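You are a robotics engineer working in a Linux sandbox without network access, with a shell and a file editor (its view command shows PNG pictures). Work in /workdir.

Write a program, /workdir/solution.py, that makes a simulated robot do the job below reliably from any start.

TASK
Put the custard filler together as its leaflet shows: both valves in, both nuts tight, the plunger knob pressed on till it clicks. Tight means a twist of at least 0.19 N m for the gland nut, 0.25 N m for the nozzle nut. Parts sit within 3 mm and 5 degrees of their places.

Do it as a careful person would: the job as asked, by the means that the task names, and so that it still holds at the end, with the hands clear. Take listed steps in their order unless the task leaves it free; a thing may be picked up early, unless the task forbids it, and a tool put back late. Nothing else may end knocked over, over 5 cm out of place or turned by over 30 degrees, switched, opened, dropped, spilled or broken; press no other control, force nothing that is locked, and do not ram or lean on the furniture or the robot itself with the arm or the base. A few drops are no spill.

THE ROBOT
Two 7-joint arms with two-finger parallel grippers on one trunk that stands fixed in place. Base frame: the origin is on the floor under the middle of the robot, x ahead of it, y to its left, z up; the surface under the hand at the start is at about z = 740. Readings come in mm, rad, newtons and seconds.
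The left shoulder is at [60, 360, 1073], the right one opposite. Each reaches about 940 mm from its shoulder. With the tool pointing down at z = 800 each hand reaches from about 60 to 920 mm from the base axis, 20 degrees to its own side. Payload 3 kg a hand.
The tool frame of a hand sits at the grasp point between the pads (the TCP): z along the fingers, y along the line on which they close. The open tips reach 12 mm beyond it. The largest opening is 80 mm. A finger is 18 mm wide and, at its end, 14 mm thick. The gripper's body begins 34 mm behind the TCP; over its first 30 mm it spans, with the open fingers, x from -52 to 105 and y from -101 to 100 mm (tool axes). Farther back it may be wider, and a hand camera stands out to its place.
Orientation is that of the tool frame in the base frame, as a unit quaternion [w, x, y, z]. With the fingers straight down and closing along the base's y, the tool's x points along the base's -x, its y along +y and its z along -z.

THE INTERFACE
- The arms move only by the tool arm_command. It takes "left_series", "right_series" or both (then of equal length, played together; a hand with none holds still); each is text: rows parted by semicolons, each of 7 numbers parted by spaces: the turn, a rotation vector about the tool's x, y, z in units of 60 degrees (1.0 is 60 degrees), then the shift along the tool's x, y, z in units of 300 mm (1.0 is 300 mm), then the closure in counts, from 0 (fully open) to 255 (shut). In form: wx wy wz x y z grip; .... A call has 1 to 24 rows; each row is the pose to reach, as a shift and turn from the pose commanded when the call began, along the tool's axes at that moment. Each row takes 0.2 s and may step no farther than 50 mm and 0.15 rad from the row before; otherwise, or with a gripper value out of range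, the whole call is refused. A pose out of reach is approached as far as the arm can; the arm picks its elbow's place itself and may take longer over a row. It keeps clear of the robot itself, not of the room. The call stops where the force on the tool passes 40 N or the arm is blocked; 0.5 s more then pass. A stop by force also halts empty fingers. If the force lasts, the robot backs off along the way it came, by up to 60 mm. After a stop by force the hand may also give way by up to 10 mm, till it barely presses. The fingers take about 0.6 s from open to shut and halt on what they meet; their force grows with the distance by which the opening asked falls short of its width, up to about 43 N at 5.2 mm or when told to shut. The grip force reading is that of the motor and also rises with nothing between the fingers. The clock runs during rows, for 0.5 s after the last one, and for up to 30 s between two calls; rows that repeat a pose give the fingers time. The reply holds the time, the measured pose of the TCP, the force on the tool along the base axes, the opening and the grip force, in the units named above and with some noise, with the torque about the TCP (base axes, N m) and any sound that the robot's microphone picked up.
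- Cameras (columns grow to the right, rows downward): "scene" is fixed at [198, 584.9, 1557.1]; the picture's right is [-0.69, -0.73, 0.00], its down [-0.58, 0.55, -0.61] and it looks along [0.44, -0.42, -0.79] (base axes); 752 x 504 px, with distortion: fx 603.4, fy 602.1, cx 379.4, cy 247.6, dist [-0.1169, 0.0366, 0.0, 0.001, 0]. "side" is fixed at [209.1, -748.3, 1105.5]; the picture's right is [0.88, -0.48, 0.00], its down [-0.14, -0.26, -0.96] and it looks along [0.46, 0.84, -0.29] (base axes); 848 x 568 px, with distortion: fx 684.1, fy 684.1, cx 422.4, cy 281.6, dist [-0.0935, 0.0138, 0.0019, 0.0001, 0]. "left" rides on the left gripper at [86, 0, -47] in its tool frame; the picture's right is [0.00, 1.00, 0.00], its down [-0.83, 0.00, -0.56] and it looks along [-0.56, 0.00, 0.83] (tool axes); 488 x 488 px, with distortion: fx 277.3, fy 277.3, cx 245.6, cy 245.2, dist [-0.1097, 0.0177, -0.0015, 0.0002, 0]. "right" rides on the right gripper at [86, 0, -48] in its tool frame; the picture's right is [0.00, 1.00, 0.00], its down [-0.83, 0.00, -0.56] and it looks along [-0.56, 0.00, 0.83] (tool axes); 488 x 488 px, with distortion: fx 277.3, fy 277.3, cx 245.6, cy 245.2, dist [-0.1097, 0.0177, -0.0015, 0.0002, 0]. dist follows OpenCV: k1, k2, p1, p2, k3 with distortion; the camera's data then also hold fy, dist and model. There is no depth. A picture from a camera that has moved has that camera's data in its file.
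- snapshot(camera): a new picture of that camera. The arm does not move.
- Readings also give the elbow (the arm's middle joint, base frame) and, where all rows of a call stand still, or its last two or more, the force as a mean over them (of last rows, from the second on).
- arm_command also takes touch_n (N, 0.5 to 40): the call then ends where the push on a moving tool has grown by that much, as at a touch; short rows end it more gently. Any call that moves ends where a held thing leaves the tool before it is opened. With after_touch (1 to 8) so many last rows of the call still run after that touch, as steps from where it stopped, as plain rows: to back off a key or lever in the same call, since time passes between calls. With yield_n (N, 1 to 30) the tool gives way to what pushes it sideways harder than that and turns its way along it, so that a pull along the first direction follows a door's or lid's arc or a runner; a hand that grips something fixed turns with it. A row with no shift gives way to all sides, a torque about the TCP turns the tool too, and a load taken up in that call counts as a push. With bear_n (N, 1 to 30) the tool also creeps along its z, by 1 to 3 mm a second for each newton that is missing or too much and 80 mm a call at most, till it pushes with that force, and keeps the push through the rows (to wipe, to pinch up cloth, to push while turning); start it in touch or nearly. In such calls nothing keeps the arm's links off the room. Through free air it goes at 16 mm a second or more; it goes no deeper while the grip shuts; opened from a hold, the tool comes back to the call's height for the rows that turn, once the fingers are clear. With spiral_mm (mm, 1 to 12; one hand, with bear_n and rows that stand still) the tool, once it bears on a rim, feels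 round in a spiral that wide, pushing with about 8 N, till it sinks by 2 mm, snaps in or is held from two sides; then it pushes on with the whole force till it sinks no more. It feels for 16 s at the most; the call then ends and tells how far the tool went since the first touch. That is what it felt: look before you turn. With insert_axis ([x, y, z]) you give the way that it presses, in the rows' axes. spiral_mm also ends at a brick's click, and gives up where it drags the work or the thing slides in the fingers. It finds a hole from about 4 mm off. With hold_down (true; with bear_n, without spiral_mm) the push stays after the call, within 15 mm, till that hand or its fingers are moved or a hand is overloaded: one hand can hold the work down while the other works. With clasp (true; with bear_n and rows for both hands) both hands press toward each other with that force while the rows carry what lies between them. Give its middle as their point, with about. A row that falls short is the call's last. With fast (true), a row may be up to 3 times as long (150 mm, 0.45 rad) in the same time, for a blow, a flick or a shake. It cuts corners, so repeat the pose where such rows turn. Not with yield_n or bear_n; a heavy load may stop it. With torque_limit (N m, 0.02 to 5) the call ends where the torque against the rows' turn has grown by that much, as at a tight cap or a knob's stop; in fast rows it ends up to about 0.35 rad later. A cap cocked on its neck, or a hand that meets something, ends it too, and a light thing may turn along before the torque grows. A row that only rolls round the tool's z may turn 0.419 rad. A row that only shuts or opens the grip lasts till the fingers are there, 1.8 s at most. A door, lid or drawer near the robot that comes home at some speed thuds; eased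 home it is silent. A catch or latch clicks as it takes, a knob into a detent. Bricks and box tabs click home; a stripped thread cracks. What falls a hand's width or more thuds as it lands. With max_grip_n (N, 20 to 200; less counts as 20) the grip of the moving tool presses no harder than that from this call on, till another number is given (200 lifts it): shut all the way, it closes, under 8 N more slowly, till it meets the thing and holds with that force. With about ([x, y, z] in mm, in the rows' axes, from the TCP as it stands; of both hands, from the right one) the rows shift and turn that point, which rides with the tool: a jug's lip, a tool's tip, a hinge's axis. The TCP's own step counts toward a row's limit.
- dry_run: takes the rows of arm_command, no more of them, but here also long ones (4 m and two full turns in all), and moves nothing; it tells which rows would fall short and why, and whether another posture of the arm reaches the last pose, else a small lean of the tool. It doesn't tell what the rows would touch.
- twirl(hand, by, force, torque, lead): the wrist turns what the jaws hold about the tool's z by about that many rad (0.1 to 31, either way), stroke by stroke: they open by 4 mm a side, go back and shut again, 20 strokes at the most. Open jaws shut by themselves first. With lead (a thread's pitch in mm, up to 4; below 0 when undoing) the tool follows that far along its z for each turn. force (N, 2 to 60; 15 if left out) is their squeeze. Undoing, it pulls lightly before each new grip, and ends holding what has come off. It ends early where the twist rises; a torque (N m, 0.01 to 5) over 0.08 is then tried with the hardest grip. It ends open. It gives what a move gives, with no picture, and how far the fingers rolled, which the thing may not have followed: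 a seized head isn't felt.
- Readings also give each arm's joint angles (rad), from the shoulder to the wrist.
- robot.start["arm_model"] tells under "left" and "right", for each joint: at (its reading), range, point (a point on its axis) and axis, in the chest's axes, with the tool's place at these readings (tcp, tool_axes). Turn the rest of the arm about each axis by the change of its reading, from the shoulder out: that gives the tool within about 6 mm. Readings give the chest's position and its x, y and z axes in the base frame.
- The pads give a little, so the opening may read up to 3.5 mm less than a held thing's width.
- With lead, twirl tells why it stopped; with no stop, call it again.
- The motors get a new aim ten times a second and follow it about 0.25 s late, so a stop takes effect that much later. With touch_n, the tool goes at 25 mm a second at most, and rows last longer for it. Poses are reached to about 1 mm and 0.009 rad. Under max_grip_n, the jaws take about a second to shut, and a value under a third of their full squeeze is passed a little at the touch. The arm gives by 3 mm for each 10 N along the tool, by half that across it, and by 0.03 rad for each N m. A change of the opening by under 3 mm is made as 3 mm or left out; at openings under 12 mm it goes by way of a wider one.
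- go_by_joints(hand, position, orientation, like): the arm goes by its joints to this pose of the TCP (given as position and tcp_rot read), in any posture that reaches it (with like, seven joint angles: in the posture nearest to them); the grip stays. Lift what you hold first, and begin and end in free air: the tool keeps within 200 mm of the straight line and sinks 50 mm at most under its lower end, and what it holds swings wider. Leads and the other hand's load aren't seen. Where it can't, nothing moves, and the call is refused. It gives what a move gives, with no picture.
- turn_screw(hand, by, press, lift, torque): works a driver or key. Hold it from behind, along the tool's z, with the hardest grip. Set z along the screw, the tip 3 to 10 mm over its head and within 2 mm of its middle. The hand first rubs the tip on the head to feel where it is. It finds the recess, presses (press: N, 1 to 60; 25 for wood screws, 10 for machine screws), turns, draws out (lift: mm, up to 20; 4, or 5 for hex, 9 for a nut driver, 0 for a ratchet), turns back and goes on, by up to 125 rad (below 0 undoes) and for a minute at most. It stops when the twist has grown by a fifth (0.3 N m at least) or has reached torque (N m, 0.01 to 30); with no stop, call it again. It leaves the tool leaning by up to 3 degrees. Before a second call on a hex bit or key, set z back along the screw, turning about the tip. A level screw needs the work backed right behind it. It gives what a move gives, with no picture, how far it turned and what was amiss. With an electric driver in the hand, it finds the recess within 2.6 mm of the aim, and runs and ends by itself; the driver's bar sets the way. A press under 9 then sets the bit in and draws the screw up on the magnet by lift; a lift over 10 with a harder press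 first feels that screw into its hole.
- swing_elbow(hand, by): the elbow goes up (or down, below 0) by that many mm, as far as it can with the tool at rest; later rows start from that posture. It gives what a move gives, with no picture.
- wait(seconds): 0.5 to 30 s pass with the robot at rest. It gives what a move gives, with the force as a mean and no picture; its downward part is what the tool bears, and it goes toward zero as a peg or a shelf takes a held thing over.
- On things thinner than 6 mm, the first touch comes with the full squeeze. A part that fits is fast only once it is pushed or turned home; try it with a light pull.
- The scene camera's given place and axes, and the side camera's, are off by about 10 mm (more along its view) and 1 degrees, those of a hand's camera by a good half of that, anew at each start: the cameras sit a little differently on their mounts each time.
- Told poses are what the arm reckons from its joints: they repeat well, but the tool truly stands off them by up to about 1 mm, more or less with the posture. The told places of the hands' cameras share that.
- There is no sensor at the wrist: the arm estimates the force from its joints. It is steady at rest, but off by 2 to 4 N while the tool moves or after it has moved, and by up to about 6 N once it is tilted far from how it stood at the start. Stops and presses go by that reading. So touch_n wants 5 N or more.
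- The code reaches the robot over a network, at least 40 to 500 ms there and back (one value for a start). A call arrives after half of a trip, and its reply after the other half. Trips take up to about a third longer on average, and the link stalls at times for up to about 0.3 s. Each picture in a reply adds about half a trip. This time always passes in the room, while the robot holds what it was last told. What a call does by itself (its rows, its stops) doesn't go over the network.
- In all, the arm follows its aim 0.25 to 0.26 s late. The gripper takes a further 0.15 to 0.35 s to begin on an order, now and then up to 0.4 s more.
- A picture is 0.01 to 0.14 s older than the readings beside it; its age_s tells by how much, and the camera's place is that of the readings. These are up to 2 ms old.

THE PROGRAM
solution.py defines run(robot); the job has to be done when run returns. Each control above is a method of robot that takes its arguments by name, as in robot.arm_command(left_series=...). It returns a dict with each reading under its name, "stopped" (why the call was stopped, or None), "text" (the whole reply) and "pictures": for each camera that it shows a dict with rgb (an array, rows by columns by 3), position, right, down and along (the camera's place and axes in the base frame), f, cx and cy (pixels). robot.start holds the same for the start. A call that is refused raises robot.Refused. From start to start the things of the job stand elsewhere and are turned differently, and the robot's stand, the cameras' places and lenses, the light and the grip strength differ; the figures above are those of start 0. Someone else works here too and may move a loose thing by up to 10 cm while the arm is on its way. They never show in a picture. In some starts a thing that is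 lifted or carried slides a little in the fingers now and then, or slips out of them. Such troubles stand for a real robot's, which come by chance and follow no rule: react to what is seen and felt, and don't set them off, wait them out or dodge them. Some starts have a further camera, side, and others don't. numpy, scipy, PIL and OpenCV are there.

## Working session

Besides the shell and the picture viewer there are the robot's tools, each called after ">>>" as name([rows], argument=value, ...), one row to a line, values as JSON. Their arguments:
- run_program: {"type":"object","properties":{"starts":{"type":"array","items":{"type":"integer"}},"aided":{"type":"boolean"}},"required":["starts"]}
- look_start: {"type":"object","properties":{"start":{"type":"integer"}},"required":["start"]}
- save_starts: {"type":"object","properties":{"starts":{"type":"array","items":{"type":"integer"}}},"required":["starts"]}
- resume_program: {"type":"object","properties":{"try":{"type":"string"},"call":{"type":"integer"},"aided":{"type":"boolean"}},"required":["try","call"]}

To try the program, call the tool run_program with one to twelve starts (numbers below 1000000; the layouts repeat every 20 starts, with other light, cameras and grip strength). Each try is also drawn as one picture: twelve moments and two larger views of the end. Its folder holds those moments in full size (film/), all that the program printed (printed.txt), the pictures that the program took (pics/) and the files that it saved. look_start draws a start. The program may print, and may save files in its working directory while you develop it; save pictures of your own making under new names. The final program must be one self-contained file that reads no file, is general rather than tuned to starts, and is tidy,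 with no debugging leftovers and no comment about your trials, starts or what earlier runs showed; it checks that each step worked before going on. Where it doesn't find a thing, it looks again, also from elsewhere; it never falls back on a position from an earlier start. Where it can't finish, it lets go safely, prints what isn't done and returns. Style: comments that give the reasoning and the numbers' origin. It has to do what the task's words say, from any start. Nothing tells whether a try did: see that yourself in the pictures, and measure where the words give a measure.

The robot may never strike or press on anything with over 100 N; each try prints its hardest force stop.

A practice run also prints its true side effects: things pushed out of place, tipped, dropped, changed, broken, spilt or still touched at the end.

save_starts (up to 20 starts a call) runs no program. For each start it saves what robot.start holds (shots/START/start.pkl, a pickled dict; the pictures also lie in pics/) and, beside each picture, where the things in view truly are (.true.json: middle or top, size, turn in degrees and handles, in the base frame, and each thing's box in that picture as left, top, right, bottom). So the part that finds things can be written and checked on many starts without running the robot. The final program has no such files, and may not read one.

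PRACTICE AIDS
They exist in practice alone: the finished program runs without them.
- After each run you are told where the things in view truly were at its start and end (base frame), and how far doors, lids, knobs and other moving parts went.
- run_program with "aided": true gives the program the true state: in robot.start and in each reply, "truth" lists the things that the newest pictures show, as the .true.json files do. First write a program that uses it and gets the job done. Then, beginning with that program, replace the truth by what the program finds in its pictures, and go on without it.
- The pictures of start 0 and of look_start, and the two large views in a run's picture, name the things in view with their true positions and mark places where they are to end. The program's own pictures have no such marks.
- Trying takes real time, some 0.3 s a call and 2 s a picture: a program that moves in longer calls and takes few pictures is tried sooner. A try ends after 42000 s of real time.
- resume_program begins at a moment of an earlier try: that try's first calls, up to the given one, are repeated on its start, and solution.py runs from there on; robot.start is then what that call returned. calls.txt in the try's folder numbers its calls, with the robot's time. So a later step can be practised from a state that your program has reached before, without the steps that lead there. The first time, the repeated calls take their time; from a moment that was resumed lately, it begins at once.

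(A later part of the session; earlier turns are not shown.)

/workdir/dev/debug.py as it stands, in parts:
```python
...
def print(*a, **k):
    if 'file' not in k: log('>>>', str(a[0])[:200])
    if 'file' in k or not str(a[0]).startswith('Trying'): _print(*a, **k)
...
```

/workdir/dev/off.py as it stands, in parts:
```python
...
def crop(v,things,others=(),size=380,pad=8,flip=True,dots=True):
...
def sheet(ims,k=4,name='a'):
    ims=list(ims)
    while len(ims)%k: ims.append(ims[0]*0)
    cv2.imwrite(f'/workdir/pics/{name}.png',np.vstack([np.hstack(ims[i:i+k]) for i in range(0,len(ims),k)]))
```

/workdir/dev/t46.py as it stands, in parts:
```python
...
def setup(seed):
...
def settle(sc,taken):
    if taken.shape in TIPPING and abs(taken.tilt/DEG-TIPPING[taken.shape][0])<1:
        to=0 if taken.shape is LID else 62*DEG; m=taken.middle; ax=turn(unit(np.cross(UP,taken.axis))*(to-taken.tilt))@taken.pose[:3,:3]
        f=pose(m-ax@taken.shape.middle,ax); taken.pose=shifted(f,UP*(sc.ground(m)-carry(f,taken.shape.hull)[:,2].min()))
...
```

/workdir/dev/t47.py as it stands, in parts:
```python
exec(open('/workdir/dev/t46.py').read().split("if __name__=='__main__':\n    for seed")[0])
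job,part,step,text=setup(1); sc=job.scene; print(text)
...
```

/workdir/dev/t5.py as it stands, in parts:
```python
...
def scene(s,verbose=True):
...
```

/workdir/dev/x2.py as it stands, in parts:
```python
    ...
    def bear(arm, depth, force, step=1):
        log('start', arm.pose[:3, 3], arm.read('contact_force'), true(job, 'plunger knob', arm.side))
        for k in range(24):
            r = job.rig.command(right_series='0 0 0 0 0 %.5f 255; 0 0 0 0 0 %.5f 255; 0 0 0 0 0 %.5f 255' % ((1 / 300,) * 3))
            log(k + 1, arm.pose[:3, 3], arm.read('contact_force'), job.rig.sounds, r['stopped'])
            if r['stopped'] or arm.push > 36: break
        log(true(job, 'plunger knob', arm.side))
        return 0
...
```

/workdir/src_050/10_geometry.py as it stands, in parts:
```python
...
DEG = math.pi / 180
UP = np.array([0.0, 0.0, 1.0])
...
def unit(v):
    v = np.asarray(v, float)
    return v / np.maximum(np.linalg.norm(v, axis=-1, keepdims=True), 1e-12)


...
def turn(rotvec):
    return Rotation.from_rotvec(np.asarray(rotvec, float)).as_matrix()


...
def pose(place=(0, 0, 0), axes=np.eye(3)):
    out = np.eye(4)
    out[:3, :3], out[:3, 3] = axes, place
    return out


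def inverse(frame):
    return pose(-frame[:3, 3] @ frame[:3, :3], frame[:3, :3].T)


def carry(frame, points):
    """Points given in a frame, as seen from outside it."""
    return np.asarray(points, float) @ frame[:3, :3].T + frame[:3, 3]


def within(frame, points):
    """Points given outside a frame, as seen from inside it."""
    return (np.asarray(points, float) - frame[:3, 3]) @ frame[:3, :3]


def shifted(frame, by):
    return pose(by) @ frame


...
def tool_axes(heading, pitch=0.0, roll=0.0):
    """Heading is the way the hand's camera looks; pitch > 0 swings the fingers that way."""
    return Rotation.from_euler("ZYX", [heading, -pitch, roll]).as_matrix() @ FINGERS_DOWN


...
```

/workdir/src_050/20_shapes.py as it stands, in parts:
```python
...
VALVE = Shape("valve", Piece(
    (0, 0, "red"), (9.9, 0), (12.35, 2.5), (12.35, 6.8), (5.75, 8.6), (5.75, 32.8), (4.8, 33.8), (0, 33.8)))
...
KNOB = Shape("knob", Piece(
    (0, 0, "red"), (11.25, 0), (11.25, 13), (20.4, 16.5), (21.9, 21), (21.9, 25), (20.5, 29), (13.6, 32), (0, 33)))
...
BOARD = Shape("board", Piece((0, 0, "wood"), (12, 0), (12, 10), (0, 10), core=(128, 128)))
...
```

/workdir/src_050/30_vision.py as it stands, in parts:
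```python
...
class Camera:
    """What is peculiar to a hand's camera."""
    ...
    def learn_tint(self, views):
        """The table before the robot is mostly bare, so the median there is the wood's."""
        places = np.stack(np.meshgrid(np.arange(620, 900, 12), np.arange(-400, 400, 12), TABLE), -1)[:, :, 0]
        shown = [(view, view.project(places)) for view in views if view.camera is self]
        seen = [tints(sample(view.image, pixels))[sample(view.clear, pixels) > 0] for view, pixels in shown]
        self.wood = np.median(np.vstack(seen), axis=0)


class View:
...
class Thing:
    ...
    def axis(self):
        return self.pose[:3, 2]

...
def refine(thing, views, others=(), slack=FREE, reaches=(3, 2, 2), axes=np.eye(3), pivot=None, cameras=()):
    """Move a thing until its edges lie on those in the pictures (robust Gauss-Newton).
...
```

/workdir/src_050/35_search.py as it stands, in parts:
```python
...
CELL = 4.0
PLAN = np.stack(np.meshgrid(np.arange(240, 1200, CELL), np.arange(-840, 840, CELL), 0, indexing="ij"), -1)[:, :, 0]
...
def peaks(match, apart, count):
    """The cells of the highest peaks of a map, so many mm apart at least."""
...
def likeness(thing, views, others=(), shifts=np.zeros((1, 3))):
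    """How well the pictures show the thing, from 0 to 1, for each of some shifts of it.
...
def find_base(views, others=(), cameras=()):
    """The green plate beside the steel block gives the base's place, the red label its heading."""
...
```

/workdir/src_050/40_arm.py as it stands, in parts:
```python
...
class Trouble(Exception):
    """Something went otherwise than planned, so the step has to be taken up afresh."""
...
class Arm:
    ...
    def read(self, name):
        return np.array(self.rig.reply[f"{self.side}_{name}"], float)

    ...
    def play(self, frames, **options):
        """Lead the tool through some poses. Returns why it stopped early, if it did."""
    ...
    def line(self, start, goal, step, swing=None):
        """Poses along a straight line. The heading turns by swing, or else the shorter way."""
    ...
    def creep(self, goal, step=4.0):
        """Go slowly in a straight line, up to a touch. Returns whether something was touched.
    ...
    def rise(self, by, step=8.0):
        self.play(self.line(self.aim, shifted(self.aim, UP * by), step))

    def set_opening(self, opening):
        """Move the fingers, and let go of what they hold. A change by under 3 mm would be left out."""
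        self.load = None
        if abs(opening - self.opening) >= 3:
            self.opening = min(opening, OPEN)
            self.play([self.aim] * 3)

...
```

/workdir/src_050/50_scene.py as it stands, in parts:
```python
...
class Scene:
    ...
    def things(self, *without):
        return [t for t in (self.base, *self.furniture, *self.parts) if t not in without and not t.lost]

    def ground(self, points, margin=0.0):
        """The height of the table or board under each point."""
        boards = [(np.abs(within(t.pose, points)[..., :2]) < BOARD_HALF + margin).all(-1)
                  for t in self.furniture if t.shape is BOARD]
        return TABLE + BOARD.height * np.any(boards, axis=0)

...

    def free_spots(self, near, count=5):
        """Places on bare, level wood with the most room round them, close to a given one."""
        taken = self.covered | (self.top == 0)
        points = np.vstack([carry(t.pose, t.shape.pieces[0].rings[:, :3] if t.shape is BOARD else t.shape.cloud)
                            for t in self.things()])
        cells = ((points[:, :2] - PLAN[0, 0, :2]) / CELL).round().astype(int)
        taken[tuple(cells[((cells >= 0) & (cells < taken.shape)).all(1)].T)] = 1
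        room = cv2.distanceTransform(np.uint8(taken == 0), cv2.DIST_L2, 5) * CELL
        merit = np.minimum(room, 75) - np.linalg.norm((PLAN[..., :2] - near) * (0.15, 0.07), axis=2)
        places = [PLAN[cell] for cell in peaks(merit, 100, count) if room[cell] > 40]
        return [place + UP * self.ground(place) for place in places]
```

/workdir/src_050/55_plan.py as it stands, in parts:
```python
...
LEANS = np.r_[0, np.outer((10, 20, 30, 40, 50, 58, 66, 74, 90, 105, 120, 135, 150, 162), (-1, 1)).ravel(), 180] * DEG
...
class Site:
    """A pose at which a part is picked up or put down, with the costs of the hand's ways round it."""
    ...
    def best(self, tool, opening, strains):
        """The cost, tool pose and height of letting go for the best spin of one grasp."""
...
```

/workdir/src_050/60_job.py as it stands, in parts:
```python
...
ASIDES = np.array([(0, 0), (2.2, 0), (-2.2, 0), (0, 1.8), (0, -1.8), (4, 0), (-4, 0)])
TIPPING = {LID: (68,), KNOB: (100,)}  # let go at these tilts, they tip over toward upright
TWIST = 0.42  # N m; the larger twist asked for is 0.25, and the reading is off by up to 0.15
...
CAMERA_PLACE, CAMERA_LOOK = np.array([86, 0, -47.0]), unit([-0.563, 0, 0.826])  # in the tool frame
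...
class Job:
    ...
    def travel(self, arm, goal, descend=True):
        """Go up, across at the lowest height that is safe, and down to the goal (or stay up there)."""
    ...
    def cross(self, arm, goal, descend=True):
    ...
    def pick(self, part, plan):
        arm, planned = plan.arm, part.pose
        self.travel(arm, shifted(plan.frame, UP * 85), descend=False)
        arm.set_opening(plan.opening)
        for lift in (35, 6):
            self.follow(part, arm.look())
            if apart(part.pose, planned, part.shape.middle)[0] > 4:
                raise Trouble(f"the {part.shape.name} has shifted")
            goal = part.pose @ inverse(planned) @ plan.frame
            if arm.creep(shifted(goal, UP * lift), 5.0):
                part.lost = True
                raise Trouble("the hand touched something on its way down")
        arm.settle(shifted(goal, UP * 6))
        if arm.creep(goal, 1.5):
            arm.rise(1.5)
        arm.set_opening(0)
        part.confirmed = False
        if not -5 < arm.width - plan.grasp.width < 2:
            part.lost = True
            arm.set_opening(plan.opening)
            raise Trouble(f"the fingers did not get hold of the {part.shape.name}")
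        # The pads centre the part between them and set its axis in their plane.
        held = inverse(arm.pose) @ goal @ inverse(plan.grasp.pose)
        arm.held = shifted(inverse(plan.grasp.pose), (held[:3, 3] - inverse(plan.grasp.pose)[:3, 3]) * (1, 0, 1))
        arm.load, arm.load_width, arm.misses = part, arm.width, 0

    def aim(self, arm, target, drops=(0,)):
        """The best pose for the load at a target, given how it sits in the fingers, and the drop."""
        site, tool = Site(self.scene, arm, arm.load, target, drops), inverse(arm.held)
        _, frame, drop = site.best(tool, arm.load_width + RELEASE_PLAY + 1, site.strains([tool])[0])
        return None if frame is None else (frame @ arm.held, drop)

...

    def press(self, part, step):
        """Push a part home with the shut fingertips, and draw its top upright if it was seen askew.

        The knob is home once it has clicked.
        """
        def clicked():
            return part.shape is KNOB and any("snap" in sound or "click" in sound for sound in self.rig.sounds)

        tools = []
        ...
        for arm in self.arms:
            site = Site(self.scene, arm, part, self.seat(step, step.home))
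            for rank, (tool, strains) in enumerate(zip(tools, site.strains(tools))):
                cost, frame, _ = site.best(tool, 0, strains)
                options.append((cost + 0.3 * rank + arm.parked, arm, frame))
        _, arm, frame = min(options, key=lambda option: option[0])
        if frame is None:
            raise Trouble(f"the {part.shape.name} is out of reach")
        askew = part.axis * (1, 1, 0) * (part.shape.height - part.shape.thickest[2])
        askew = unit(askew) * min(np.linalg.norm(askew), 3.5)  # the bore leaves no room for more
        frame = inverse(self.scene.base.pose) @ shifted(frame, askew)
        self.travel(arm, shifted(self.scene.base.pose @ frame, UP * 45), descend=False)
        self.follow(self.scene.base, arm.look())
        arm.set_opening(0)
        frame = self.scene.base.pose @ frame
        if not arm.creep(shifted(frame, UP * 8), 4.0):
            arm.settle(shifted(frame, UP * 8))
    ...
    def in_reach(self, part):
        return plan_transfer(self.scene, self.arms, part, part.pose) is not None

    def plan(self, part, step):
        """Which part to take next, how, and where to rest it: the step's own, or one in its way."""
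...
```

```bash
cd /workdir && cat dev/t11.py dev/rv.py; cat src/10_geometry.py | head -40
```

```text
# plan all steps on the cached scenes
exec(open('/workdir/dev/off.py').read())
class FakeRobot:
    def __init__(s,n): s.start=dict(arm_model=pickle.load(open(f'/workdir/data/s{n}.pkl','rb'))['model'],left_position=[0,0,0],right_position=[0,0,0],left_tcp_rot=[0,0,1,0],right_tcp_rot=[0,0,1,0],**{'chest position':[0,0,1073],'chest axes':np.eye(3)})
def job_of(s):
    job=Job(FakeRobot(s)); d=pickle.load(open(f'/workdir/data/scene{s}.pkl','rb')); sc=job.scene=Scene.__new__(Scene)
    dec=lambda t:Thing(globals()[t[0]],t[1])
    sc.base=dec(d['base']); sc.furniture=[dec(t) for t in d['furniture']]; sc.leaflet=sc.furniture[0]; sc.parts=[dec(t) for t in d['parts']]; sc.mounted=[]
    for k in ('top','covered','cloth','area'): setattr(sc,k,d[k])
    return job
def plan_all(s):
    job=job_of(s); sc=job.scene; out=[]; t0=time.process_time()
    for step in STEPS:
        side=job.seat(step,0)[1,3]-sc.base.pose[1,3]
        part=max((p for p in sc.parts if p.shape is step.shape and p not in sc.mounted),key=lambda p:side*p.middle[1])
        tilt=round(math.acos(min(1,part.axis[2]))/DEG); w=(step.shape.name[:3] if step.shape is not NOZZLE_NUT else 'nut')+(f'^{tilt}' if tilt>4 else '')
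        try:
            taken,plan,rest=job.plan(part,step)
            if taken is not part: w+=f'[aside {taken.shape.name}]'; taken.pose=rest; taken,plan,rest=job.plan(part,step)
            if rest is not None: w+=f'[via {plan.arm.side[0]}{plan.grasp.lean/DEG:.0f} {rest[:2,3].round().astype(int).tolist()} z{rest[2,2]:.0f}]'; part.pose=rest; taken,plan,rest=job.plan(part,step)
            arm=plan.arm; arm.load=part; arm.held=inverse(plan.grasp.pose); arm.load_width=plan.grasp.width-1
            aim=job.aim(arm,job.seat(step,step.rest),step.drops); arm.load=None
            w+=f':{arm.side[0]}{plan.grasp.lean/DEG:.0f}'+(f'/c{plan.cost:.0f}' if plan.cost>4 else '')+('/NOAIM' if not aim else f'/d{aim[1]}' if aim[1] else '')
        except Trouble: w+=':FAIL'
        part.pose=job.seat(step,step.home); sc.mounted.append(part)
        if step.finish=='screw':
            p=plan_strokes(sc,job.arms,part,part.pose); w+='(NOSTROKE)' if p is None else f'({p[0].side[0]}{p[1].lean/DEG:.0f},{p[3]/DEG:.0f})'
        out.append(w)
    print(s,' '.join(out),'t%.0f'%(time.process_time()-t0),flush=True)
if __name__=='__main__':
    for s in map(int,sys.argv[1:]): plan_all(s)
# draw recorded views: rv.py RUN shot shot ... (load or all things overlaid)
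exec(open('/workdir/dev/off.py').read())
def record(run):
    return pickle.load(open(f'/workdir/runs/{run}/views.pkl','rb'))
def view_of(r):
    cam=Camera(); cam.mount=r['mount']; cam.wood=np.float32([.25,-.32,4.45]) if r.get('wood') is None else r['wood']
    v=View(cam,dict(right=r['told'][:3,0],down=r['told'][:3,1],along=r['told'][:3,2],position=r['told'][:3,3],f=r['focal'][0],fy=r['focal'][1],cx=r['centre'][0],cy=r['centre'][1],dist=r['lens'],rgb=cv2.imdecode(r['png'],1)),r['tool'],r['width'])
    things=[]
    for k,f,lost in r['things']: t=Thing(globals()[k],f); t.lost=lost; things.append(t)
    return v,things
if __name__=='__main__':
    R=record(sys.argv[1]); ims=[]
    for n in map(int,sys.argv[2:]):
        r=R[n-1]; v,things=view_of(r); show=[things[r['load']]] if r['load'] else [t for t in things if not t.lost and t.shape not in (BOARD,LEAFLET)]
        ims+=[crop(v,show,things,dots=False),crop(v,show,things)]
    sheet(ims,4)
"""Puts the custard filler together in the order of its leaflet.

The hands' cameras look over the table, and models of the parts are fitted to the edges and colours
in their pictures. Each part is taken with a grasp that leaves the hand room both where it rests and
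at its seat, lined up by fresh pictures, lowered by feel, and pressed or screwed home. Pictures from
round the seat confirm each step. A part that has been moved or has slipped is looked for again.
"""
import collections
import contextlib
import functools
import itertools
import math

import cv2
import numpy as np
from scipy.spatial import cKDTree
from scipy.spatial.transform import Rotation

# Lengths are in mm, forces in N and angles in rad. A pose is a 4 x 4 matrix.
DEG = math.pi / 180
UP = np.array([0.0, 0.0, 1.0])
TABLE = 740.0  # the height of its top, from the robot's description
FINGERS_DOWN = np.diag([-1.0, 1.0, -1.0])


def unit(v):
    v = np.asarray(v, float)
    return v / np.maximum(np.linalg.norm(v, axis=-1, keepdims=True), 1e-12)


def ramp(value, low, high):
    return np.clip((value - low) / (high - low), 0, 1)


def turn(rotvec):
    return Rotation.from_rotvec(np.asarray(rotvec, float)).as_matrix()


def rotvec(matrix):
    return Rotation.from_matrix(matrix).as_rotvec()
```

```bash
cd /workdir && export OPENBLAS_NUM_THREADS=1; cat > dev/t50.py <<'EOF'
# measure a valve's tilt from the saved pictures of an unaided try: t50.py RUN port shots...
exec(open('/workdir/dev/off.py').read())
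import json,glob,os
run=sys.argv[1]; port=float(sys.argv[2]); shots=list(map(int,sys.argv[3:]))
cams={'left':Camera(),'right':Camera()}
look=CAMERA_LOOK; right=np.array([0,1.,0]); mount=pose(CAMERA_PLACE,np.column_stack([right,np.cross(look,right),look]))
def load(p):
    d=json.load(open(p[:-3]+'json')); d['rgb']=cv2.imread(p)[...,::-1].copy(); side=p.split('_')[-1][:-4]
    told=pose(d['position'],Rotation.from_matrix(np.column_stack([d[k] for k in ('right','down','along')])).as_matrix())
    return View(cams[side],d,told@inverse(mount),80)
P={int(os.path.basename(p).split('_')[0]):p for p in glob.glob(f'/workdir/runs/{run}/pics/*.png') if not os.path.basename(p).startswith('000')}
first=[load(P[k]) for k in sorted(P)[:18]]
for c in cams.values(): c.learn_tint(first)
base=find_base(first,cameras=list(cams.values())); base=find_base(first,cameras=list(cams.values()))
V=[load(P[k]) for k in shots]
refine(base,V,[],(3,3,0.05,0.0005,0.0005,0.05),(4,3,2,2))
seat=base.pose@pose((port,0,48.3)); ims=[]
for x,y in ((0,0),(4,0),(-4,0),(0,4),(0,-4)):
    t=Thing(VALVE,seat@pose(VALVE.thickest,turn((x*DEG,y*DEG,0)))@pose(-VALVE.thickest))
    refine(t,V,[base],(0.5,0.5,1,0.2,0.2,0.01),(3,2,2,2),pivot=VALVE.thickest)
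    print('tilt %.1f'%(t.tilt/DEG),(t.axis[:2]/DEG).round(1),'off',(within(seat,t.middle)-VALVE.middle).round(2),'match %.2f'%likeness(t,V,[base])[0])
for v in V: ims+=[crop(v,[t],[base],dots=False),crop(v,[t],[base])]
sheet(ims,4)
EOF
python dev/t50.py 050_start1516 82 284 287 292
```

```text
tilt 2.6 [ 2.4 -1.1] off [-0.73  0.4   0.31] match 0.53
tilt 2.6 [ 2.4 -1. ] off [-0.76  0.4   0.3 ] match 0.53
tilt 2.7 [ 2.5 -1. ] off [-0.72  0.43  0.33] match 0.53
tilt 2.6 [ 2.4 -1. ] off [-0.73  0.4   0.33] match 0.53
tilt 2.7 [ 2.5 -0.9] off [-0.72  0.42  0.35] match 0.53
```

View /workdir/pics/a.png

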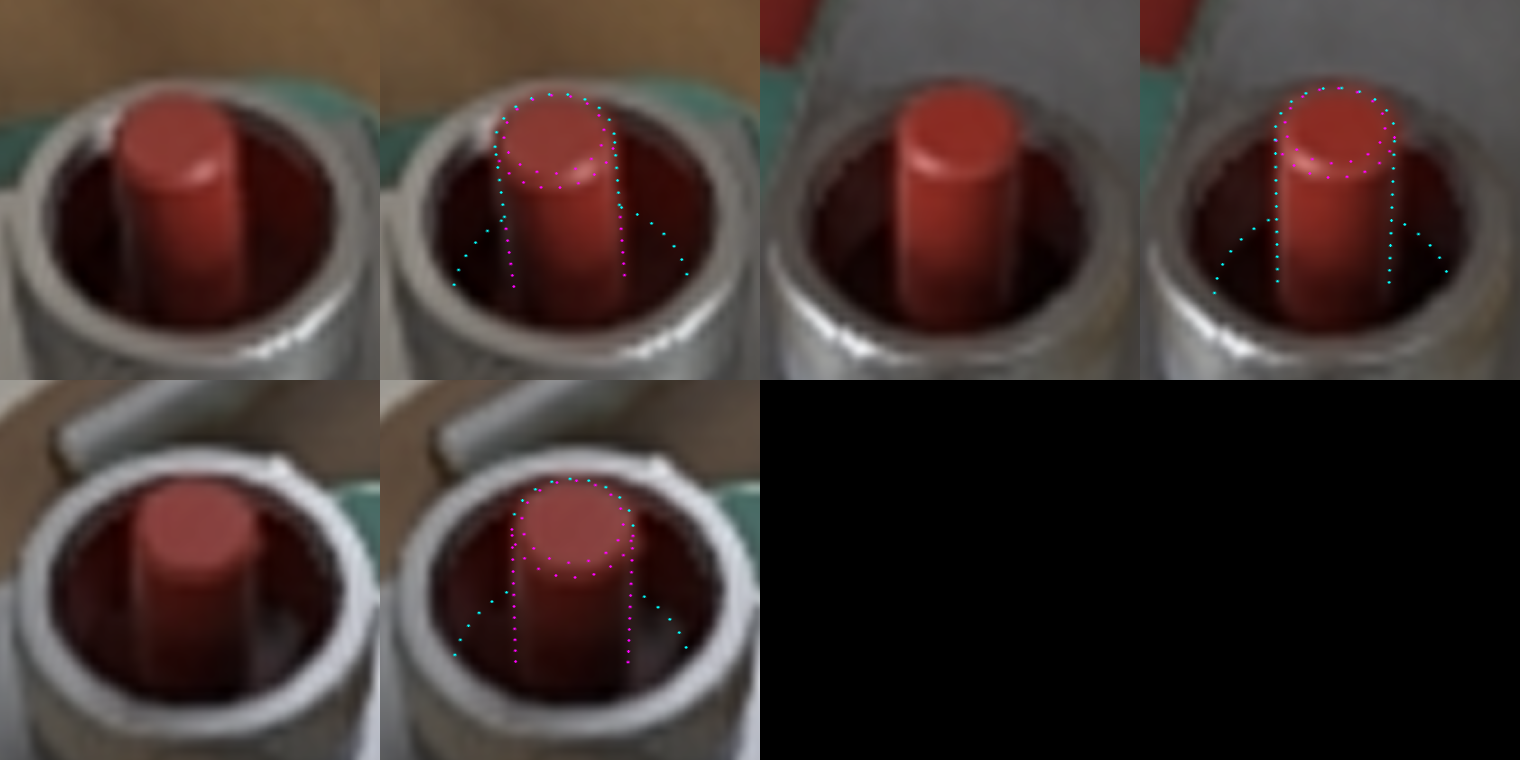

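```bash
cd /workdir && export OPENBLAS_NUM_THREADS=1; cat dev/off.py | head -20; sed -i 's/^TIPPING = {LID: (68,), KNOB: (100,)}/TIPPING = {VALVE: (28,), LID: (68,), KNOB: (100,)}/' src/60_job.py && sed -i 's/to=0 if taken.shape is LID else 62\*DEG/to=0 if taken.shape is not KNOB else 62*DEG/' dev/t46.py && (python dev/t46.py 1 261 & python dev/t46.py 281 21; wait)
```

```text
import glob,pickle,time,sys
for f in sorted(glob.glob('/workdir/src/[0-6]*.py')): exec(compile(open(f).read(),f,'exec'))
np.set_printoptions(suppress=True,precision=2,linewidth=200)
cv2.setNumThreads(1)
NAMES={'poppet valve':VALVE,'pump plunger':PLUNGER,'dose collar':COLLAR,'filling nozzle':NOZZLE,'custard hopper':HOPPER,'hopper lid':LID,'gland nut':GLAND_NUT,'plunger knob':KNOB,'nozzle nut':NOZZLE_NUT,'filler pump base':BASE}
def load(s):
    d=pickle.load(open(f'/workdir/data/s{s}.pkl','rb')); cams={'left':Camera(),'right':Camera()}; views=[]
    for l in d['log']:
        p=dict(l['pic']); p['rgb']=cv2.imdecode(p['rgb'],1); v=View(cams[l['side']],p,l['pose'],l['width']); v.tag=l['tag']; v.side=l['side']; views.append(v)
    T=[]
    for t in d['truth']:
        if 'size' in t and not any(u['name']==t['name'] and np.linalg.norm(np.subtract(u['centre'],t['centre']))<5 for u in T): T.append(t)
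    return cams,views,T
def crop(v,things,others=(),size=380,pad=8,flip=True,dots=True):
    E=[v.edges(t,[o for o in others if o is not t]) for t in things]
    uv=np.vstack([e[1] for e in E]) if E else np.zeros((0,2))
    if not len(uv): return np.zeros((size,size,3),np.uint8)
    o=(uv.min(0)+uv.max(0))/2; half=max(np.ptp(uv,axis=0).max()/2+pad,20); k=size/2/half
    A=np.array([[-k,0,size/2+k*o[0]],[0,-k,size/2+k*o[1]]]); im=cv2.warpAffine(v.rgb[:,:,::-1].copy(),A,(size,size),flags=cv2.INTER_CUBIC)
    if dots:
281 s110 valve 104 at [564. 273.] axis [-0.8 -0.6 -0.2] base [-147.  244.] : v58 20 (13s)
1 s109 valve 104 at [ 658. -195.] axis [-0.5  0.8 -0.2] base [ -20. -299.] : v58 20 (13s)
261 s109 valve 104 at [ 713. -171.] axis [-0.5  0.8 -0.2] base [  26. -261.] : v-74 20 (13s)
21 s106 valve 104 at [601. 176.] axis [-0.9  0.4 -0.2] base [-63.  78.] : v-105 66 (39s)
```

```bash
cd /workdir && sed -n 95,169p src/20_shapes.py; cat dev/debug.py; cat mk.sh; ls dev
```

```text
        way = eye - points
        rise = np.where(np.abs(np.diff(height)) < 0.01, 0.01, np.diff(height))
        slope = np.diff(radius) / rise
        r, dr = radius[:-1] + slope * (points[:, 2:] - height[:-1]), slope * way[:, 2:]
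        a = (way[:, :2] ** 2).sum(1, keepdims=True) - dr * dr + 1e-9
        b = (points[:, :2] * way[:, :2]).sum(1, keepdims=True) - r * dr
        square = b * b - a * ((points[:, :2] ** 2).sum(1, keepdims=True) - r * r)
        along = (-b + np.sqrt(np.abs(square)) * np.array([-1, 1])[:, None, None]) / a
        share = (points[:, 2:] + along * way[:, 2:] - height[:-1]) / rise
        return ((square > 0) & (along > 0) & (along < 1) & (share >= 0) & (share <= 1)).any((0, 2))


class Shape:
    """A rigid thing made of pieces, with its origin under its middle and z up."""

    def __init__(self, name, *pieces):
        self.name, self.pieces = name, pieces
        self.skin = np.vstack([p.skin for p in pieces])
        self.paints = np.concatenate([p.paints for p in pieces])
        self.profile = pieces[0].profile
        self.hull = np.vstack([p.rings[:, :3] for p in pieces] + [self.skin[:, :3]])
        self.cloud = self.hull[np.unique(self.hull // 3, axis=0, return_index=True)[1]]  # thinned to 3 mm
        self.height = self.hull[:, 2].max()
        self.middle = UP * self.height / 2
        self.thickest = UP * self.profile[self.profile[:, 0] > 0.95 * self.profile[:, 0].max(), 1].mean()
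        self.size = np.linalg.norm(self.hull - self.middle, axis=1).max()

    def blocks(self, points, eye):
        return np.any([p.blocks(points, eye) for p in self.pieces], axis=0)

    def edges(self, eye):
        rows = np.vstack([p.edges(eye) for p in self.pieces])
        return rows[~self.blocks(rows[:, :3] + 0.15 * rows[:, 6:9], eye)]


# The dimensions below are measured in close-up pictures of the things, to about 0.3 mm.

def port(x, top):
    return Piece((0, 48.3, "steel"), (18, 48.3), (18, top), (14.8, top), (14.0, top - 3.5, "bore"), (13.7, 48.5),
                 (4.4, 48.5, "black"), (0, 48.5), at=(x, 0))


BASE = Shape(
    "base",
    Piece((0, 0, "green"), (16.5, 0), (21.4, 9.8), (21.4, 16.5), (20.2, 19.9), (17.4, 21), (0, 21), core=(100.5, 37)),
    Piece((0, 21, "red"), (0.3, 21), (0.3, 21.1), (0, 21.1), at=(0, -44), core=(29.2, 7.5)),
    Piece((0, 21, "steel"), (1, 21), (1, 48), (0, 48.3), core=(107.2, 25.2)),
    port(-82, 70), port(0, 113), port(82, 70))
VALVE = Shape("valve", Piece(
    (0, 0, "red"), (9.9, 0), (12.35, 2.5), (12.35, 6.8), (5.75, 8.6), (5.75, 32.8), (4.8, 33.8), (0, 33.8)))
NOZZLE = Shape("nozzle", Piece(
    (0, 0, "steel"), (11.5, 0), (12, 6.8), (17.5, 6.8), (17.5, 9.4), (11.7, 9.4), (11.7, 25), (9.9, 32), (4.3, 48),
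    (2.9, 77.8), (1.8, 77.8, "black"), (0, 77.8)))
NOZZLE_NUT = Shape("nozzle nut", Piece(
    (12.3, 14, "blue"), (19, 14), (19, 0), (23.2, 0), (23.2, 16.7), (12.3, 16.7), (12.3, 14), (13, 14)))
PLUNGER = Shape("plunger", Piece(
    (0, 0, "white"), (11, 0), (12.9, 3), (12.9, 8.2, "black"), (12.9, 11.9, "white"), (12.9, 18.3),
    (5.85, 18.3, "steel"), (5.85, 99), (4.9, 99.9), (0, 99.9)))
GLAND_NUT = Shape("gland nut", Piece(
    (6.3, 14, "black"), (19, 14), (19, 0), (23.3, 0), (23.3, 17), (6.3, 17), (6.3, 14), (7, 14)))
COLLAR = Shape("collar", Piece(
    (6.3, 7.5, "yellow"), (6.3, 1.3), (7.3, 0), (12.2, 0), (12.2, 14.9), (7.3, 14.9), (6.3, 13.6), (6.3, 7.5)))
KNOB = Shape("knob", Piece(
    (0, 0, "red"), (11.25, 0), (11.25, 13), (20.4, 16.5), (21.9, 21), (21.9, 25), (20.5, 29), (13.6, 32), (0, 33)))
HOPPER = Shape("hopper", Piece(
    (0, 0, "white"), (23.4, 0), (23.4, 18.9), (28.9, 32.8), (28.9, 132), (26.1, 132, "bore"), (26.1, 35), (0, 30)))
LID = Shape("lid", Piece(
    (0, 0, "green"), (23, 0), (23.5, 7.6), (29.45, 7.6), (29.45, 10.2), (27.5, 11), (9.65, 11), (9.65, 27.6),
    (8.5, 28.5), (0, 28.5)))
BOARD = Shape("board", Piece((0, 0, "wood"), (12, 0), (12, 10), (0, 10), core=(128, 128)))
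BOARD_HALF = 140
TALL_RING = Shape("ring", Piece((14, 0, "wood"), (22, 0), (22, 20), (14, 20), (14, 0)))
LOW_RING = Shape("ring", Piece((14, 0, "wood"), (21, 0), (21, 5), (14, 5), (14, 0)))
LEAFLET = Shape("leaflet", Piece((0, 0, "white"), (1, 0), (1, 2), (0, 2), at=(0, 148.5), core=(209, 147.5)))
LEAFLET_LEAN = 62 * DEG


# ================= development only
import pickle, time, traceback
np.set_printoptions(suppress=True, precision=1, linewidth=200)
LOG = open('log.txt', 'w', buffering=1)
RECORD = []; JOINTS = []
TRUE_NAMES = {'poppet valve': VALVE, 'pump plunger': PLUNGER, 'dose collar': COLLAR, 'filling nozzle': NOZZLE, 'custard hopper': HOPPER, 'hopper lid': LID,
              'gland nut': GLAND_NUT, 'plunger knob': KNOB, 'nozzle nut': NOZZLE_NUT, 'filler pump base': BASE}
KEY = {id(v): k for k, v in list(globals().items()) if isinstance(v, Shape)}
STATE = dict(job=None, truth=[], shot=0)
def log(*a):
    j = STATE['job']; print('%6.1f' % float(j.rig.reply['clock']), *a, file=LOG)
def tilt_of(f): return math.degrees(math.acos(np.clip(f[2, 2], -1, 1)))
def err(thing):
    c = [t for t in STATE['truth'] if TRUE_NAMES.get(t['name']) is thing.shape and 'centre' in t]
    if not c: return ''
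    t = min(c, key=lambda t: np.linalg.norm(thing.middle - t['centre']))
    return 'err %s tilt %.1f/%s' % (thing.middle - t['centre'], tilt_of(thing.pose), t.get('tilt'))
class Spy:
    def __init__(s, robot): s._r = robot; s.start = robot.start; s.Refused = robot.Refused; s.n = 0
    def __getattr__(s, name):
        f = getattr(s._r, name)
        def call(**k):
            r = f(**k); s.n += 1
            if 'truth' in r and name == 'snapshot': STATE['truth'] = r['truth']
            if name == 'dry_run' and 'fall short' in r['text']: log('   DRY', r['text'][:200].replace('\n', ' '))
            if name in ('go_by_joints', 'swing_elbow'): log('   POSTURE', name, k['hand'], k.get('by', ''), r['stopped'] or '', 'from', np.array(STATE['job'].rig.reply[k['hand'] + '_joint angles']), 'to', np.array(r[k['hand'] + '_joint angles']), 'moved', np.array(r[k['hand'] + '_position']) - STATE['job'].rig.reply[k['hand'] + '_position'])
            if name == 'arm_command':
                side = 'left' if 'left_series' in k else 'right'
                JOINTS.append((s.n, side, r[side + '_joint angles'], r[side + '_position'], r[side + '_tcp_rot'], r[side + '_elbow']))
                if 'trace' in STATE: STATE['trace'].append((r[side + '_position'][2], r[side + '_contact_force'][2], np.hypot(*r[side + '_contact_force'][:2])))
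                heard = [l for l in r['text'].splitlines() if l.startswith('heard')]
                if (r['stopped'] and 'torque' not in r['stopped'] and not ('trace' in STATE and 'changed by' in r['stopped'])) or heard:
                    log('   call', s.n, side, (r['stopped'] or '').split(';')[0].replace('the force on the tool changed by as much as was asked','touch').replace('stopped in ','').replace(' (%s hand)' % side,''), heard or '', np.array(r[side + '_position']), 'F', np.array(r[side + '_contact_force']), 'w', r[side + '_width'])
            return r
        return call
def patch(cls, name):
    def deco(f):
        old = getattr(cls, name); setattr(cls, name, lambda *a, **k: f(old, *a, **k))
    return deco
@patch(Arm, 'look')
def _(old, arm):
    v = old(arm); j = STATE['job']; sc = j.scene; STATE['shot'] += 1; v.shot = STATE['shot']
    enc = lambda t: (KEY[id(t.shape)], t.pose.copy(), t.lost)
    RECORD.append(dict(side=arm.side, told=v.told, focal=v.focal, centre=v.centre, lens=v.lens, tool=v.tool, width=v.width, mount=arm.camera.mount.copy(), wood=arm.camera.wood, truth=STATE['truth'],
                       png=cv2.imencode('.png', v.rgb)[1], things=[enc(t) for t in (sc.base, *sc.furniture, *sc.parts)] if sc else [], call=j.rig.robot.n,
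                       load=sc.parts.index(arm.load) + 6 if arm.load else None))
    return v
@patch(Job, 'take_stock')
def _(old, j):
    old(j); log('stock cpu %.0f' % time.process_time(), ' '.join('%s %.2f' % (t.shape.name, t.match) for t in [j.scene.base] + j.scene.parts))
    d = j.scene; enc = lambda t: (KEY[id(t.shape)], t.pose)
    pickle.dump(dict(base=enc(d.base), furniture=[enc(t) for t in d.furniture], parts=[enc(t) for t in d.parts], top=d.top, covered=d.covered, cloth=d.cloth, area=d.area, mounts=[a.camera.mount for a in j.arms], woods=[a.camera.wood for a in j.arms]), open('scene.pkl', 'wb'))
@patch(Job, 'follow')
def _(old, j, thing, *views):
    b = thing.pose; view = views[0]
    try: return old(j, thing, *views)
    finally: log('  follow #%d' % view.shot, thing.shape.name, 'moved', thing.middle - carry(b, thing.shape.middle), 'share %.2f match %.2f' % (view.share(thing, j.scene.things(thing)), likeness(thing, [view], j.scene.things(thing))[0]), err(thing))
@patch(Job, 'follow_load')
def _(old, j, arm, view):
    b = arm.held; r = old(j, arm, view); m = arm.load.shape.middle
    log('  load #%d' % view.shot, 'moved', carry(arm.held, m) - carry(b, m), 'turn %.1f' % (rotvec(arm.held[:3, :3] @ b[:3, :3].T)[1] / DEG), 'match %.2f' % arm.load.match, err(arm.load)); return r
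@patch(Job, 'pick')
def _(old, j, part, plan):
    log('PICK', part.shape.name, 'call', j.rig.robot.n, plan.arm.side, 'lean %.0f cost %.1f' % (plan.grasp.lean / DEG, plan.cost), 'at', part.middle, 'tilt %.0f' % tilt_of(part.pose), 'tool', tool_angles(plan.frame) / DEG, 'grip', plan.grasp.pose[:3, 3])
    old(j, part, plan); log('  gripped width', plan.arm.width, 'force', plan.arm.read('finger_force'))
@patch(Job, 'let_go')
def _(old, j, arm, *a):
    log('  let go: foot', within(j.scene.base.pose, arm.load.pose[:3, 3]), 'F', arm.read('contact_force')); return old(j, arm, *a)
@patch(Arm, 'bear')
def _(old, arm, floor, *a):
    STATE['trace'] = []; r = old(arm, floor, *a); log('  bear', ' '.join('%.1f:%.0f/%.0f' % (z - floor, f, l) for z, f, l in (lambda t: t if len(t) < 9 else t[:4] + t[-5:])(STATE.pop('trace')))); return r
for name in ('insert', 'set_down', 'press', 'screw', 'find_again', 'hand_over', 'check', 'inspect'):
    if hasattr(Job, name):
        @patch(Job, name)
        def _(old, j, *a, name=name):
            t = next((x for x in a if isinstance(x, Thing)), None)
            log(name.upper(), t.shape.name if t else '', 'call', j.rig.robot.n); r = old(j, *a)
            if name == 'find_again': log('  found', t.middle, 'tilt %.0f' % tilt_of(t.pose), err(t))
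            return r
Job.note = lambda j, *a: log('  ', *a)
_init = Job.__init__
def init(j, robot): _init(j, robot); STATE['job'] = j
Job.__init__ = init
_print = print
def print(*a, **k):
    if 'file' not in k: log('>>>', str(a[0])[:200])
    if 'file' in k or not str(a[0]).startswith('Trying'): _print(*a, **k)
_run = run
@patch(Job, 'assemble')
def _(old, j):
    try: old(j)
    except Exception: log(traceback.format_exc()); raise
def run(robot):
    try: _run(Spy(robot))
    except Exception: log(traceback.format_exc()); raise
    finally: log('end cpu %.0f' % time.process_time()); pickle.dump(RECORD, open('views.pkl', 'wb')); pickle.dump(JOINTS, open('joints.pkl', 'wb'))
#!/bin/sh
cd /workdir; cat src/*.py dev/debug.py $@ > solution.py
aid.py
arm0.py
ba.py
basem.py
cal2.pkl
debug.py
dims.py
e1.py
e10.py
e11.py
e12.py
e2.py
e20.py
e21.py
e3.py
e4.py
e5.py
e6.py
e7.py
e8.py
e9.py
ends.py
gripview.py
lib0.py
off.py
oj.py
r316.py
r402.py
r512.py
res.py
rv.py
shape.pkl
shapefit.py
shapes.py
sheet.py
sor0.py
stat.py
t1.py
t10.py
t11.py
t12.py
t13.py
t14.py
t15.py
t16.py
t17.py
t18.py
t19.py
t2.py
t20.py
t21.py
t22.py
t23.py
t24.py
t25.py
t26.py
t27.py
t28.py
t29.py
t3.py
t30.py
t31.py
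t32.py
t33.py
t34.py
t35.py
t36.py
t37.py
t38.py
t39.py
t4.py
t40.py
t41.py
t42.py
t43.py
t44.py
t45.py
t46.py
t47.py
t5.py
t50.py
t6.py
t7.py
t8.py
t9.py
valves.py
x1.py
x2.py
```

```bash
cd /workdir && export OPENBLAS_NUM_THREADS=1; cat dev/t47.py; cat > dev/t51.py <<'EOF'
exec(open('/workdir/dev/t46.py').read().rsplit("if __name__",1)[0])
ims=[]
for seed in map(int,sys.argv[1:]):
    job,part,step,text=setup(seed); sc=job.scene; im=np.full((400,400,3),255,np.uint8); c=part.middle
    for t in sc.things():
        p=carry(t.pose,t.shape.hull); p=p[np.argsort(p[:,2])]
        for q in p:
            u=(int(200-(q[1]-c[1])*2),int(200-(q[0]-c[0])*2)); h=int(np.clip((q[2]-740)*2,0,255))
            cv2.circle(im,u,2,(0,0,255) if t is part else (255-h,200-h//2,0),-1)
    cv2.putText(im,text[:24],(5,20),0,0.6,(0,0,0),2); ims.append(im)
sheet(ims,3)
EOF
python dev/t51.py 20 68 212 47 140 300
```

```text
exec(open('/workdir/dev/t46.py').read().split("if __name__=='__main__':\n    for seed")[0])
job,part,step,text=setup(1); sc=job.scene; print(text)
for rest in list(job.resting_places(part))[:15]:
    with sc.supposing(part,rest):
        out=[]
        for arm in job.arms:
            site=Site(sc,arm,part,rest); ok=[]
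            for zone,lean in itertools.product(GRIPS[VALVE],LEANS):
                st=site.strains([grip_pose((zone[0]+zone[1])/2,lean)])[0]
                g=[w for w in grasps(VALVE,zone,lean) if np.isfinite(st).any() and np.isfinite(site.best(w.pose,w.width+9,st)[0])]
                if g: ok.append('%s%.0f:%d'%('s' if zone[0]>5 else 'f',lean/DEG,len(g)))
            out.append(' '.join(ok))
        print(rest[:3,3].round(),rest[:3,2].round(1),out[0],'| seat',plan_transfer(sc,job.arms,part,job.seat(step,step.rest),step.drops) is not None)
up=pose((600,0,TABLE)); 
for lean in (40,50,58,66,-50,-58):
    for w in grasps(VALVE,GRIPS[VALVE][0],lean*DEG):
        res=[]
        for f in (up, next(iter(rests(VALVE,np.array([600,0,0.]),104)))):
            fr=levelled(f)@spins()@w.pose; tips=corners(hand_boxes(20,1))@fr[:,:3,:3].swapaxes(1,2)+fr[:,None,:3,3]
            res.append((tips[...,2].min(1)-TABLE).max())
        if res[1]>0.5: print(lean,w.pose[:3,3].round(1),round(w.cost,1),np.round(res,1))
```

View /workdir/pics/a.png

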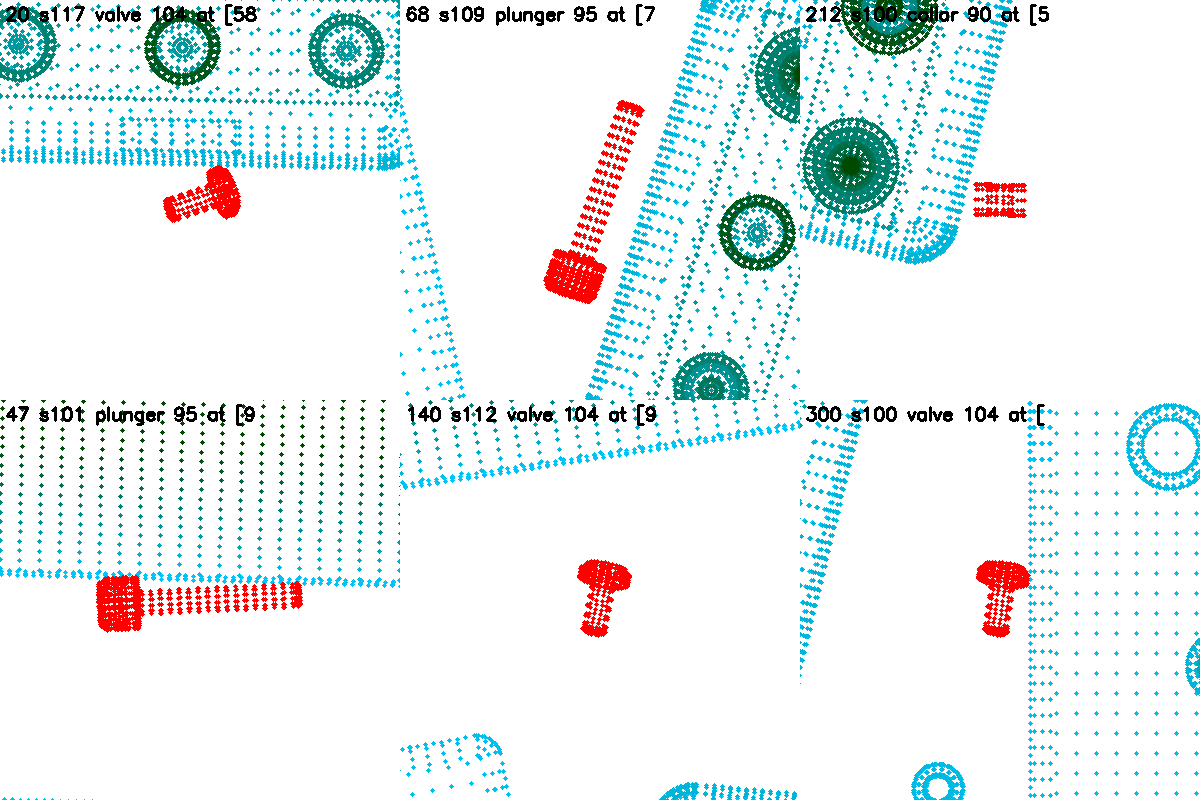

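```bash
cd /workdir && python - <<'EOF'
p='src/50_scene.py'; s=open(p).read()
old=s[s.index('    def free_spots('):]
new='''    def room(self, *without):
        """How far the bare, level wood reaches round each cell of the plan."""
        taken = self.covered | (self.top == 0)
        points = np.vstack([carry(t.pose, t.shape.pieces[0].rings[:, :3] if t.shape is BOARD else t.shape.cloud)
                            for t in self.things(*without)])
        cells = ((points[:, :2] - PLAN[0, 0, :2]) / CELL).round().astype(int)
        taken[tuple(cells[((cells >= 0) & (cells < taken.shape)).all(1)].T)] = 1
        return cv2.distanceTransform(np.uint8(taken == 0), cv2.DIST_L2, 5) * CELL

    def free_spots(self, near, count=5):
        """Places with the most room round them, close to a given one."""
        room = self.room()
        merit = np.minimum(room, 75) - np.linalg.norm((PLAN[..., :2] - near) * (0.15, 0.07), axis=2)
        places = [PLAN[cell] for cell in peaks(merit, 100, count) if room[cell] > 40]
        return [place + UP * self.ground(place) for place in places]
'''
open(p,'w').write(s.replace(old,new))

p='src/60_job.py'; s=open(p).read()
old=s[s.index('    def press(self, part, step):'):s.index('        askew = part.axis * (1, 1, 0)')]
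new='''    def fingertips(self, part, top):
        """The best arm and pose for setting the shut fingertips on a part's top."""
        tools = []
        for lean in LEANS[np.abs(LEANS) < 35 * DEG]:
            axes = tool_axes(0, lean)
            tools.append(pose(UP * part.shape.height - axes @ (9 * np.sign(lean), 0, 12.1), axes))
        options = []
        for arm in self.arms:
            site = Site(self.scene, arm, part, pose(top - UP * part.shape.height))
            for rank, (tool, strains) in enumerate(zip(tools, site.strains(tools))):
                cost, frame, _ = site.best(tool, 0, strains)
                options.append((cost + 0.3 * rank + arm.parked, arm, frame))
        _, arm, frame = min(options, key=lambda option: option[0])
        if frame is None:
            raise Trouble(f"the {part.shape.name} is out of reach")
        return arm, frame

    def draw_out(self, part):
        """Draw a fallen part by its top toward open wood, from where the fingers have no room beside it."""
        points = carry(part.pose, part.shape.hull)
        arm, frame = self.fingertips(part, points[points[:, 2] > points[:, 2].max() - 0.5].mean(0))
        ways = (PLAN - part.middle) * (1, 1, 0)
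        near = np.linalg.norm(ways, axis=2) < 45
        way = unit(ways[near][self.scene.room(part)[near].argmax()])
        self.travel(arm, shifted(frame, UP * 45), descend=False)
        arm.set_opening(0)
        if not arm.creep(shifted(frame, UP * 6), 4.0):
            # Pressed in by 1 mm, the arm pushes with 3 N. A part that rolls by half of the
            # 16 mm is still under the fingertips, and so is not flicked away by their edge.
            touch = shifted(arm.aim, UP * (arm.bear(frame[2, 3] - 3, 5) - arm.aim[2, 3] - 1))
            arm.play([touch, *arm.line(touch, shifted(touch, 16 * way), 1.5)])
        arm.rise(60)

    def press(self, part, step):
        """Push a part home with the shut fingertips, and draw its top upright if it was seen askew.

        The knob is home once it has clicked.
        """
        def clicked():
            return part.shape is KNOB and any("snap" in sound or "click" in sound for sound in self.rig.sounds)

        arm, frame = self.fingertips(part, self.seat(step, step.home + part.shape.height)[:3, 3])
'''
s=s.replace(old,new)
old='''        part.lost = True
        raise Trouble(f"no grasp takes the {part.shape.name} to its place")
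'''
new='''        part.lost = True
        if part.confirmed and not self.in_reach(part):
            self.draw_out(part)
        raise Trouble(f"no grasp takes the {part.shape.name} to its place")
'''
assert old in s
s=s.replace(old,new)
open(p,'w').write(s)
EOF
grep -h "bear" runs/049_start1336/log.txt | head -12; cat dev/e21.py dev/x2.py | head -70
```

```text
 242.5   bear 2.8:6/2 2.8:10/4 2.8:15/7 2.8:18/7 2.8:19/7 2.8:19/7 2.2:20/7 2.3:2/1
 279.3   bear 4.0:1/0 3.9:5/2 3.9:10/3 3.8:14/3 3.8:23/5 4.2:26/7 4.0:27/6 4.0:29/7 4.1:1/0
 377.6   bear 19.9:1/1 19.9:7/2 19.0:11/2 17.2:11/1 3.0:12/2 2.9:17/4 2.9:17/4 2.7:19/5 2.7:-0/4
 404.2   bear 4.3:-0/0 4.1:6/2 4.0:12/5 4.0:18/8 4.0:24/9 4.0:28/11 4.0:28/11 4.0:30/12 4.1:0/1
 480.7   bear 3.9:1/1 3.9:5/2 3.8:8/1 3.9:0/2
 572.9   bear 52.5:-0/2 22.7:0/2 4.7:-0/2 4.7:5/2 4.7:7/3 4.7:0/1
 879.1   bear 0.8:3/1 0.8:4/2 0.8:7/2 0.8:2/1
 990.0   bear 43.1:-3/3 13.0:-3/3 3.0:-1/3 3.0:4/4 2.9:9/3 2.9:-1/3
1066.6   bear 17.8:0/1 2.8:1/1 2.8:3/0 2.8:6/3 2.8:7/4 2.8:0/2
1303.2   bear 8.1:0/2 3.0:6/2 3.0:1/1
1374.6   bear 3.6:5/3 3.5:7/3 3.5:7/3 3.4:9/2 3.7:-0/2
1397.5   bear 6.0:1/1 5.9:4/1 5.7:9/0 4.8:14/2 4.7:3/1 4.7:2/1
np.set_printoptions(suppress=True,precision=2,linewidth=200)
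def run(robot):
    rig=Rig(robot); L,R=rig.arms
    def dry(A,frames):
        back=inverse(A.pose); steps=[back@f for f in frames]
        rows=(np.r_[rotvec(s[:3,:3])/(60*DEG),s[:3,3]/300] for s in steps)
        text="; ".join(" ".join(f"{v:.5f}" for v in row)+" 0" for row in rows)
        try:
            r=robot.dry_run(**{A.side+'_series':text}); print({k:v for k,v in r.items() if k not in('pictures',)})
        except robot.Refused as e: print('refused',e)
    dry(L,[pose((600,200,900),tool_axes(0,0))])
    dry(L,[pose((600,200,900),tool_axes(0,0)),pose((1000,200,900),tool_axes(0,0)),pose((600,200,900),tool_axes(0,0))])
    dry(L,[pose((600,200,900),tool_axes(h*DEG,0)) for h in (0,60,120,180,240)])
    dry(L,[pose((600,200,900),tool_axes(-h*DEG,0)) for h in (0,60,120,170,190,215)])
    dry(L,[pose((500,-150,1000),tool_axes(0,0))])
    dry(L,[pose((330,100,800),tool_axes(0,70*DEG))])
np.set_printoptions(precision=2)
def run(robot):
    job = restore(robot, '021_start204', 606); self = job
    step = STEPS[7]; part = [p for p in job.scene.parts if p.shape is KNOB][0]
    def bear(arm, depth, force, step=1):
        log('start', arm.pose[:3, 3], arm.read('contact_force'), true(job, 'plunger knob', arm.side))
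        for k in range(24):
            r = job.rig.command(right_series='0 0 0 0 0 %.5f 255; 0 0 0 0 0 %.5f 255; 0 0 0 0 0 %.5f 255' % ((1 / 300,) * 3))
            log(k + 1, arm.pose[:3, 3], arm.read('contact_force'), job.rig.sounds, r['stopped'])
            if r['stopped'] or arm.push > 36: break
        log(true(job, 'plunger knob', arm.side))
        return 0
    Arm.bear = bear
    job.press(part, step)
    log(true(job, 'plunger knob', 'right'))
```

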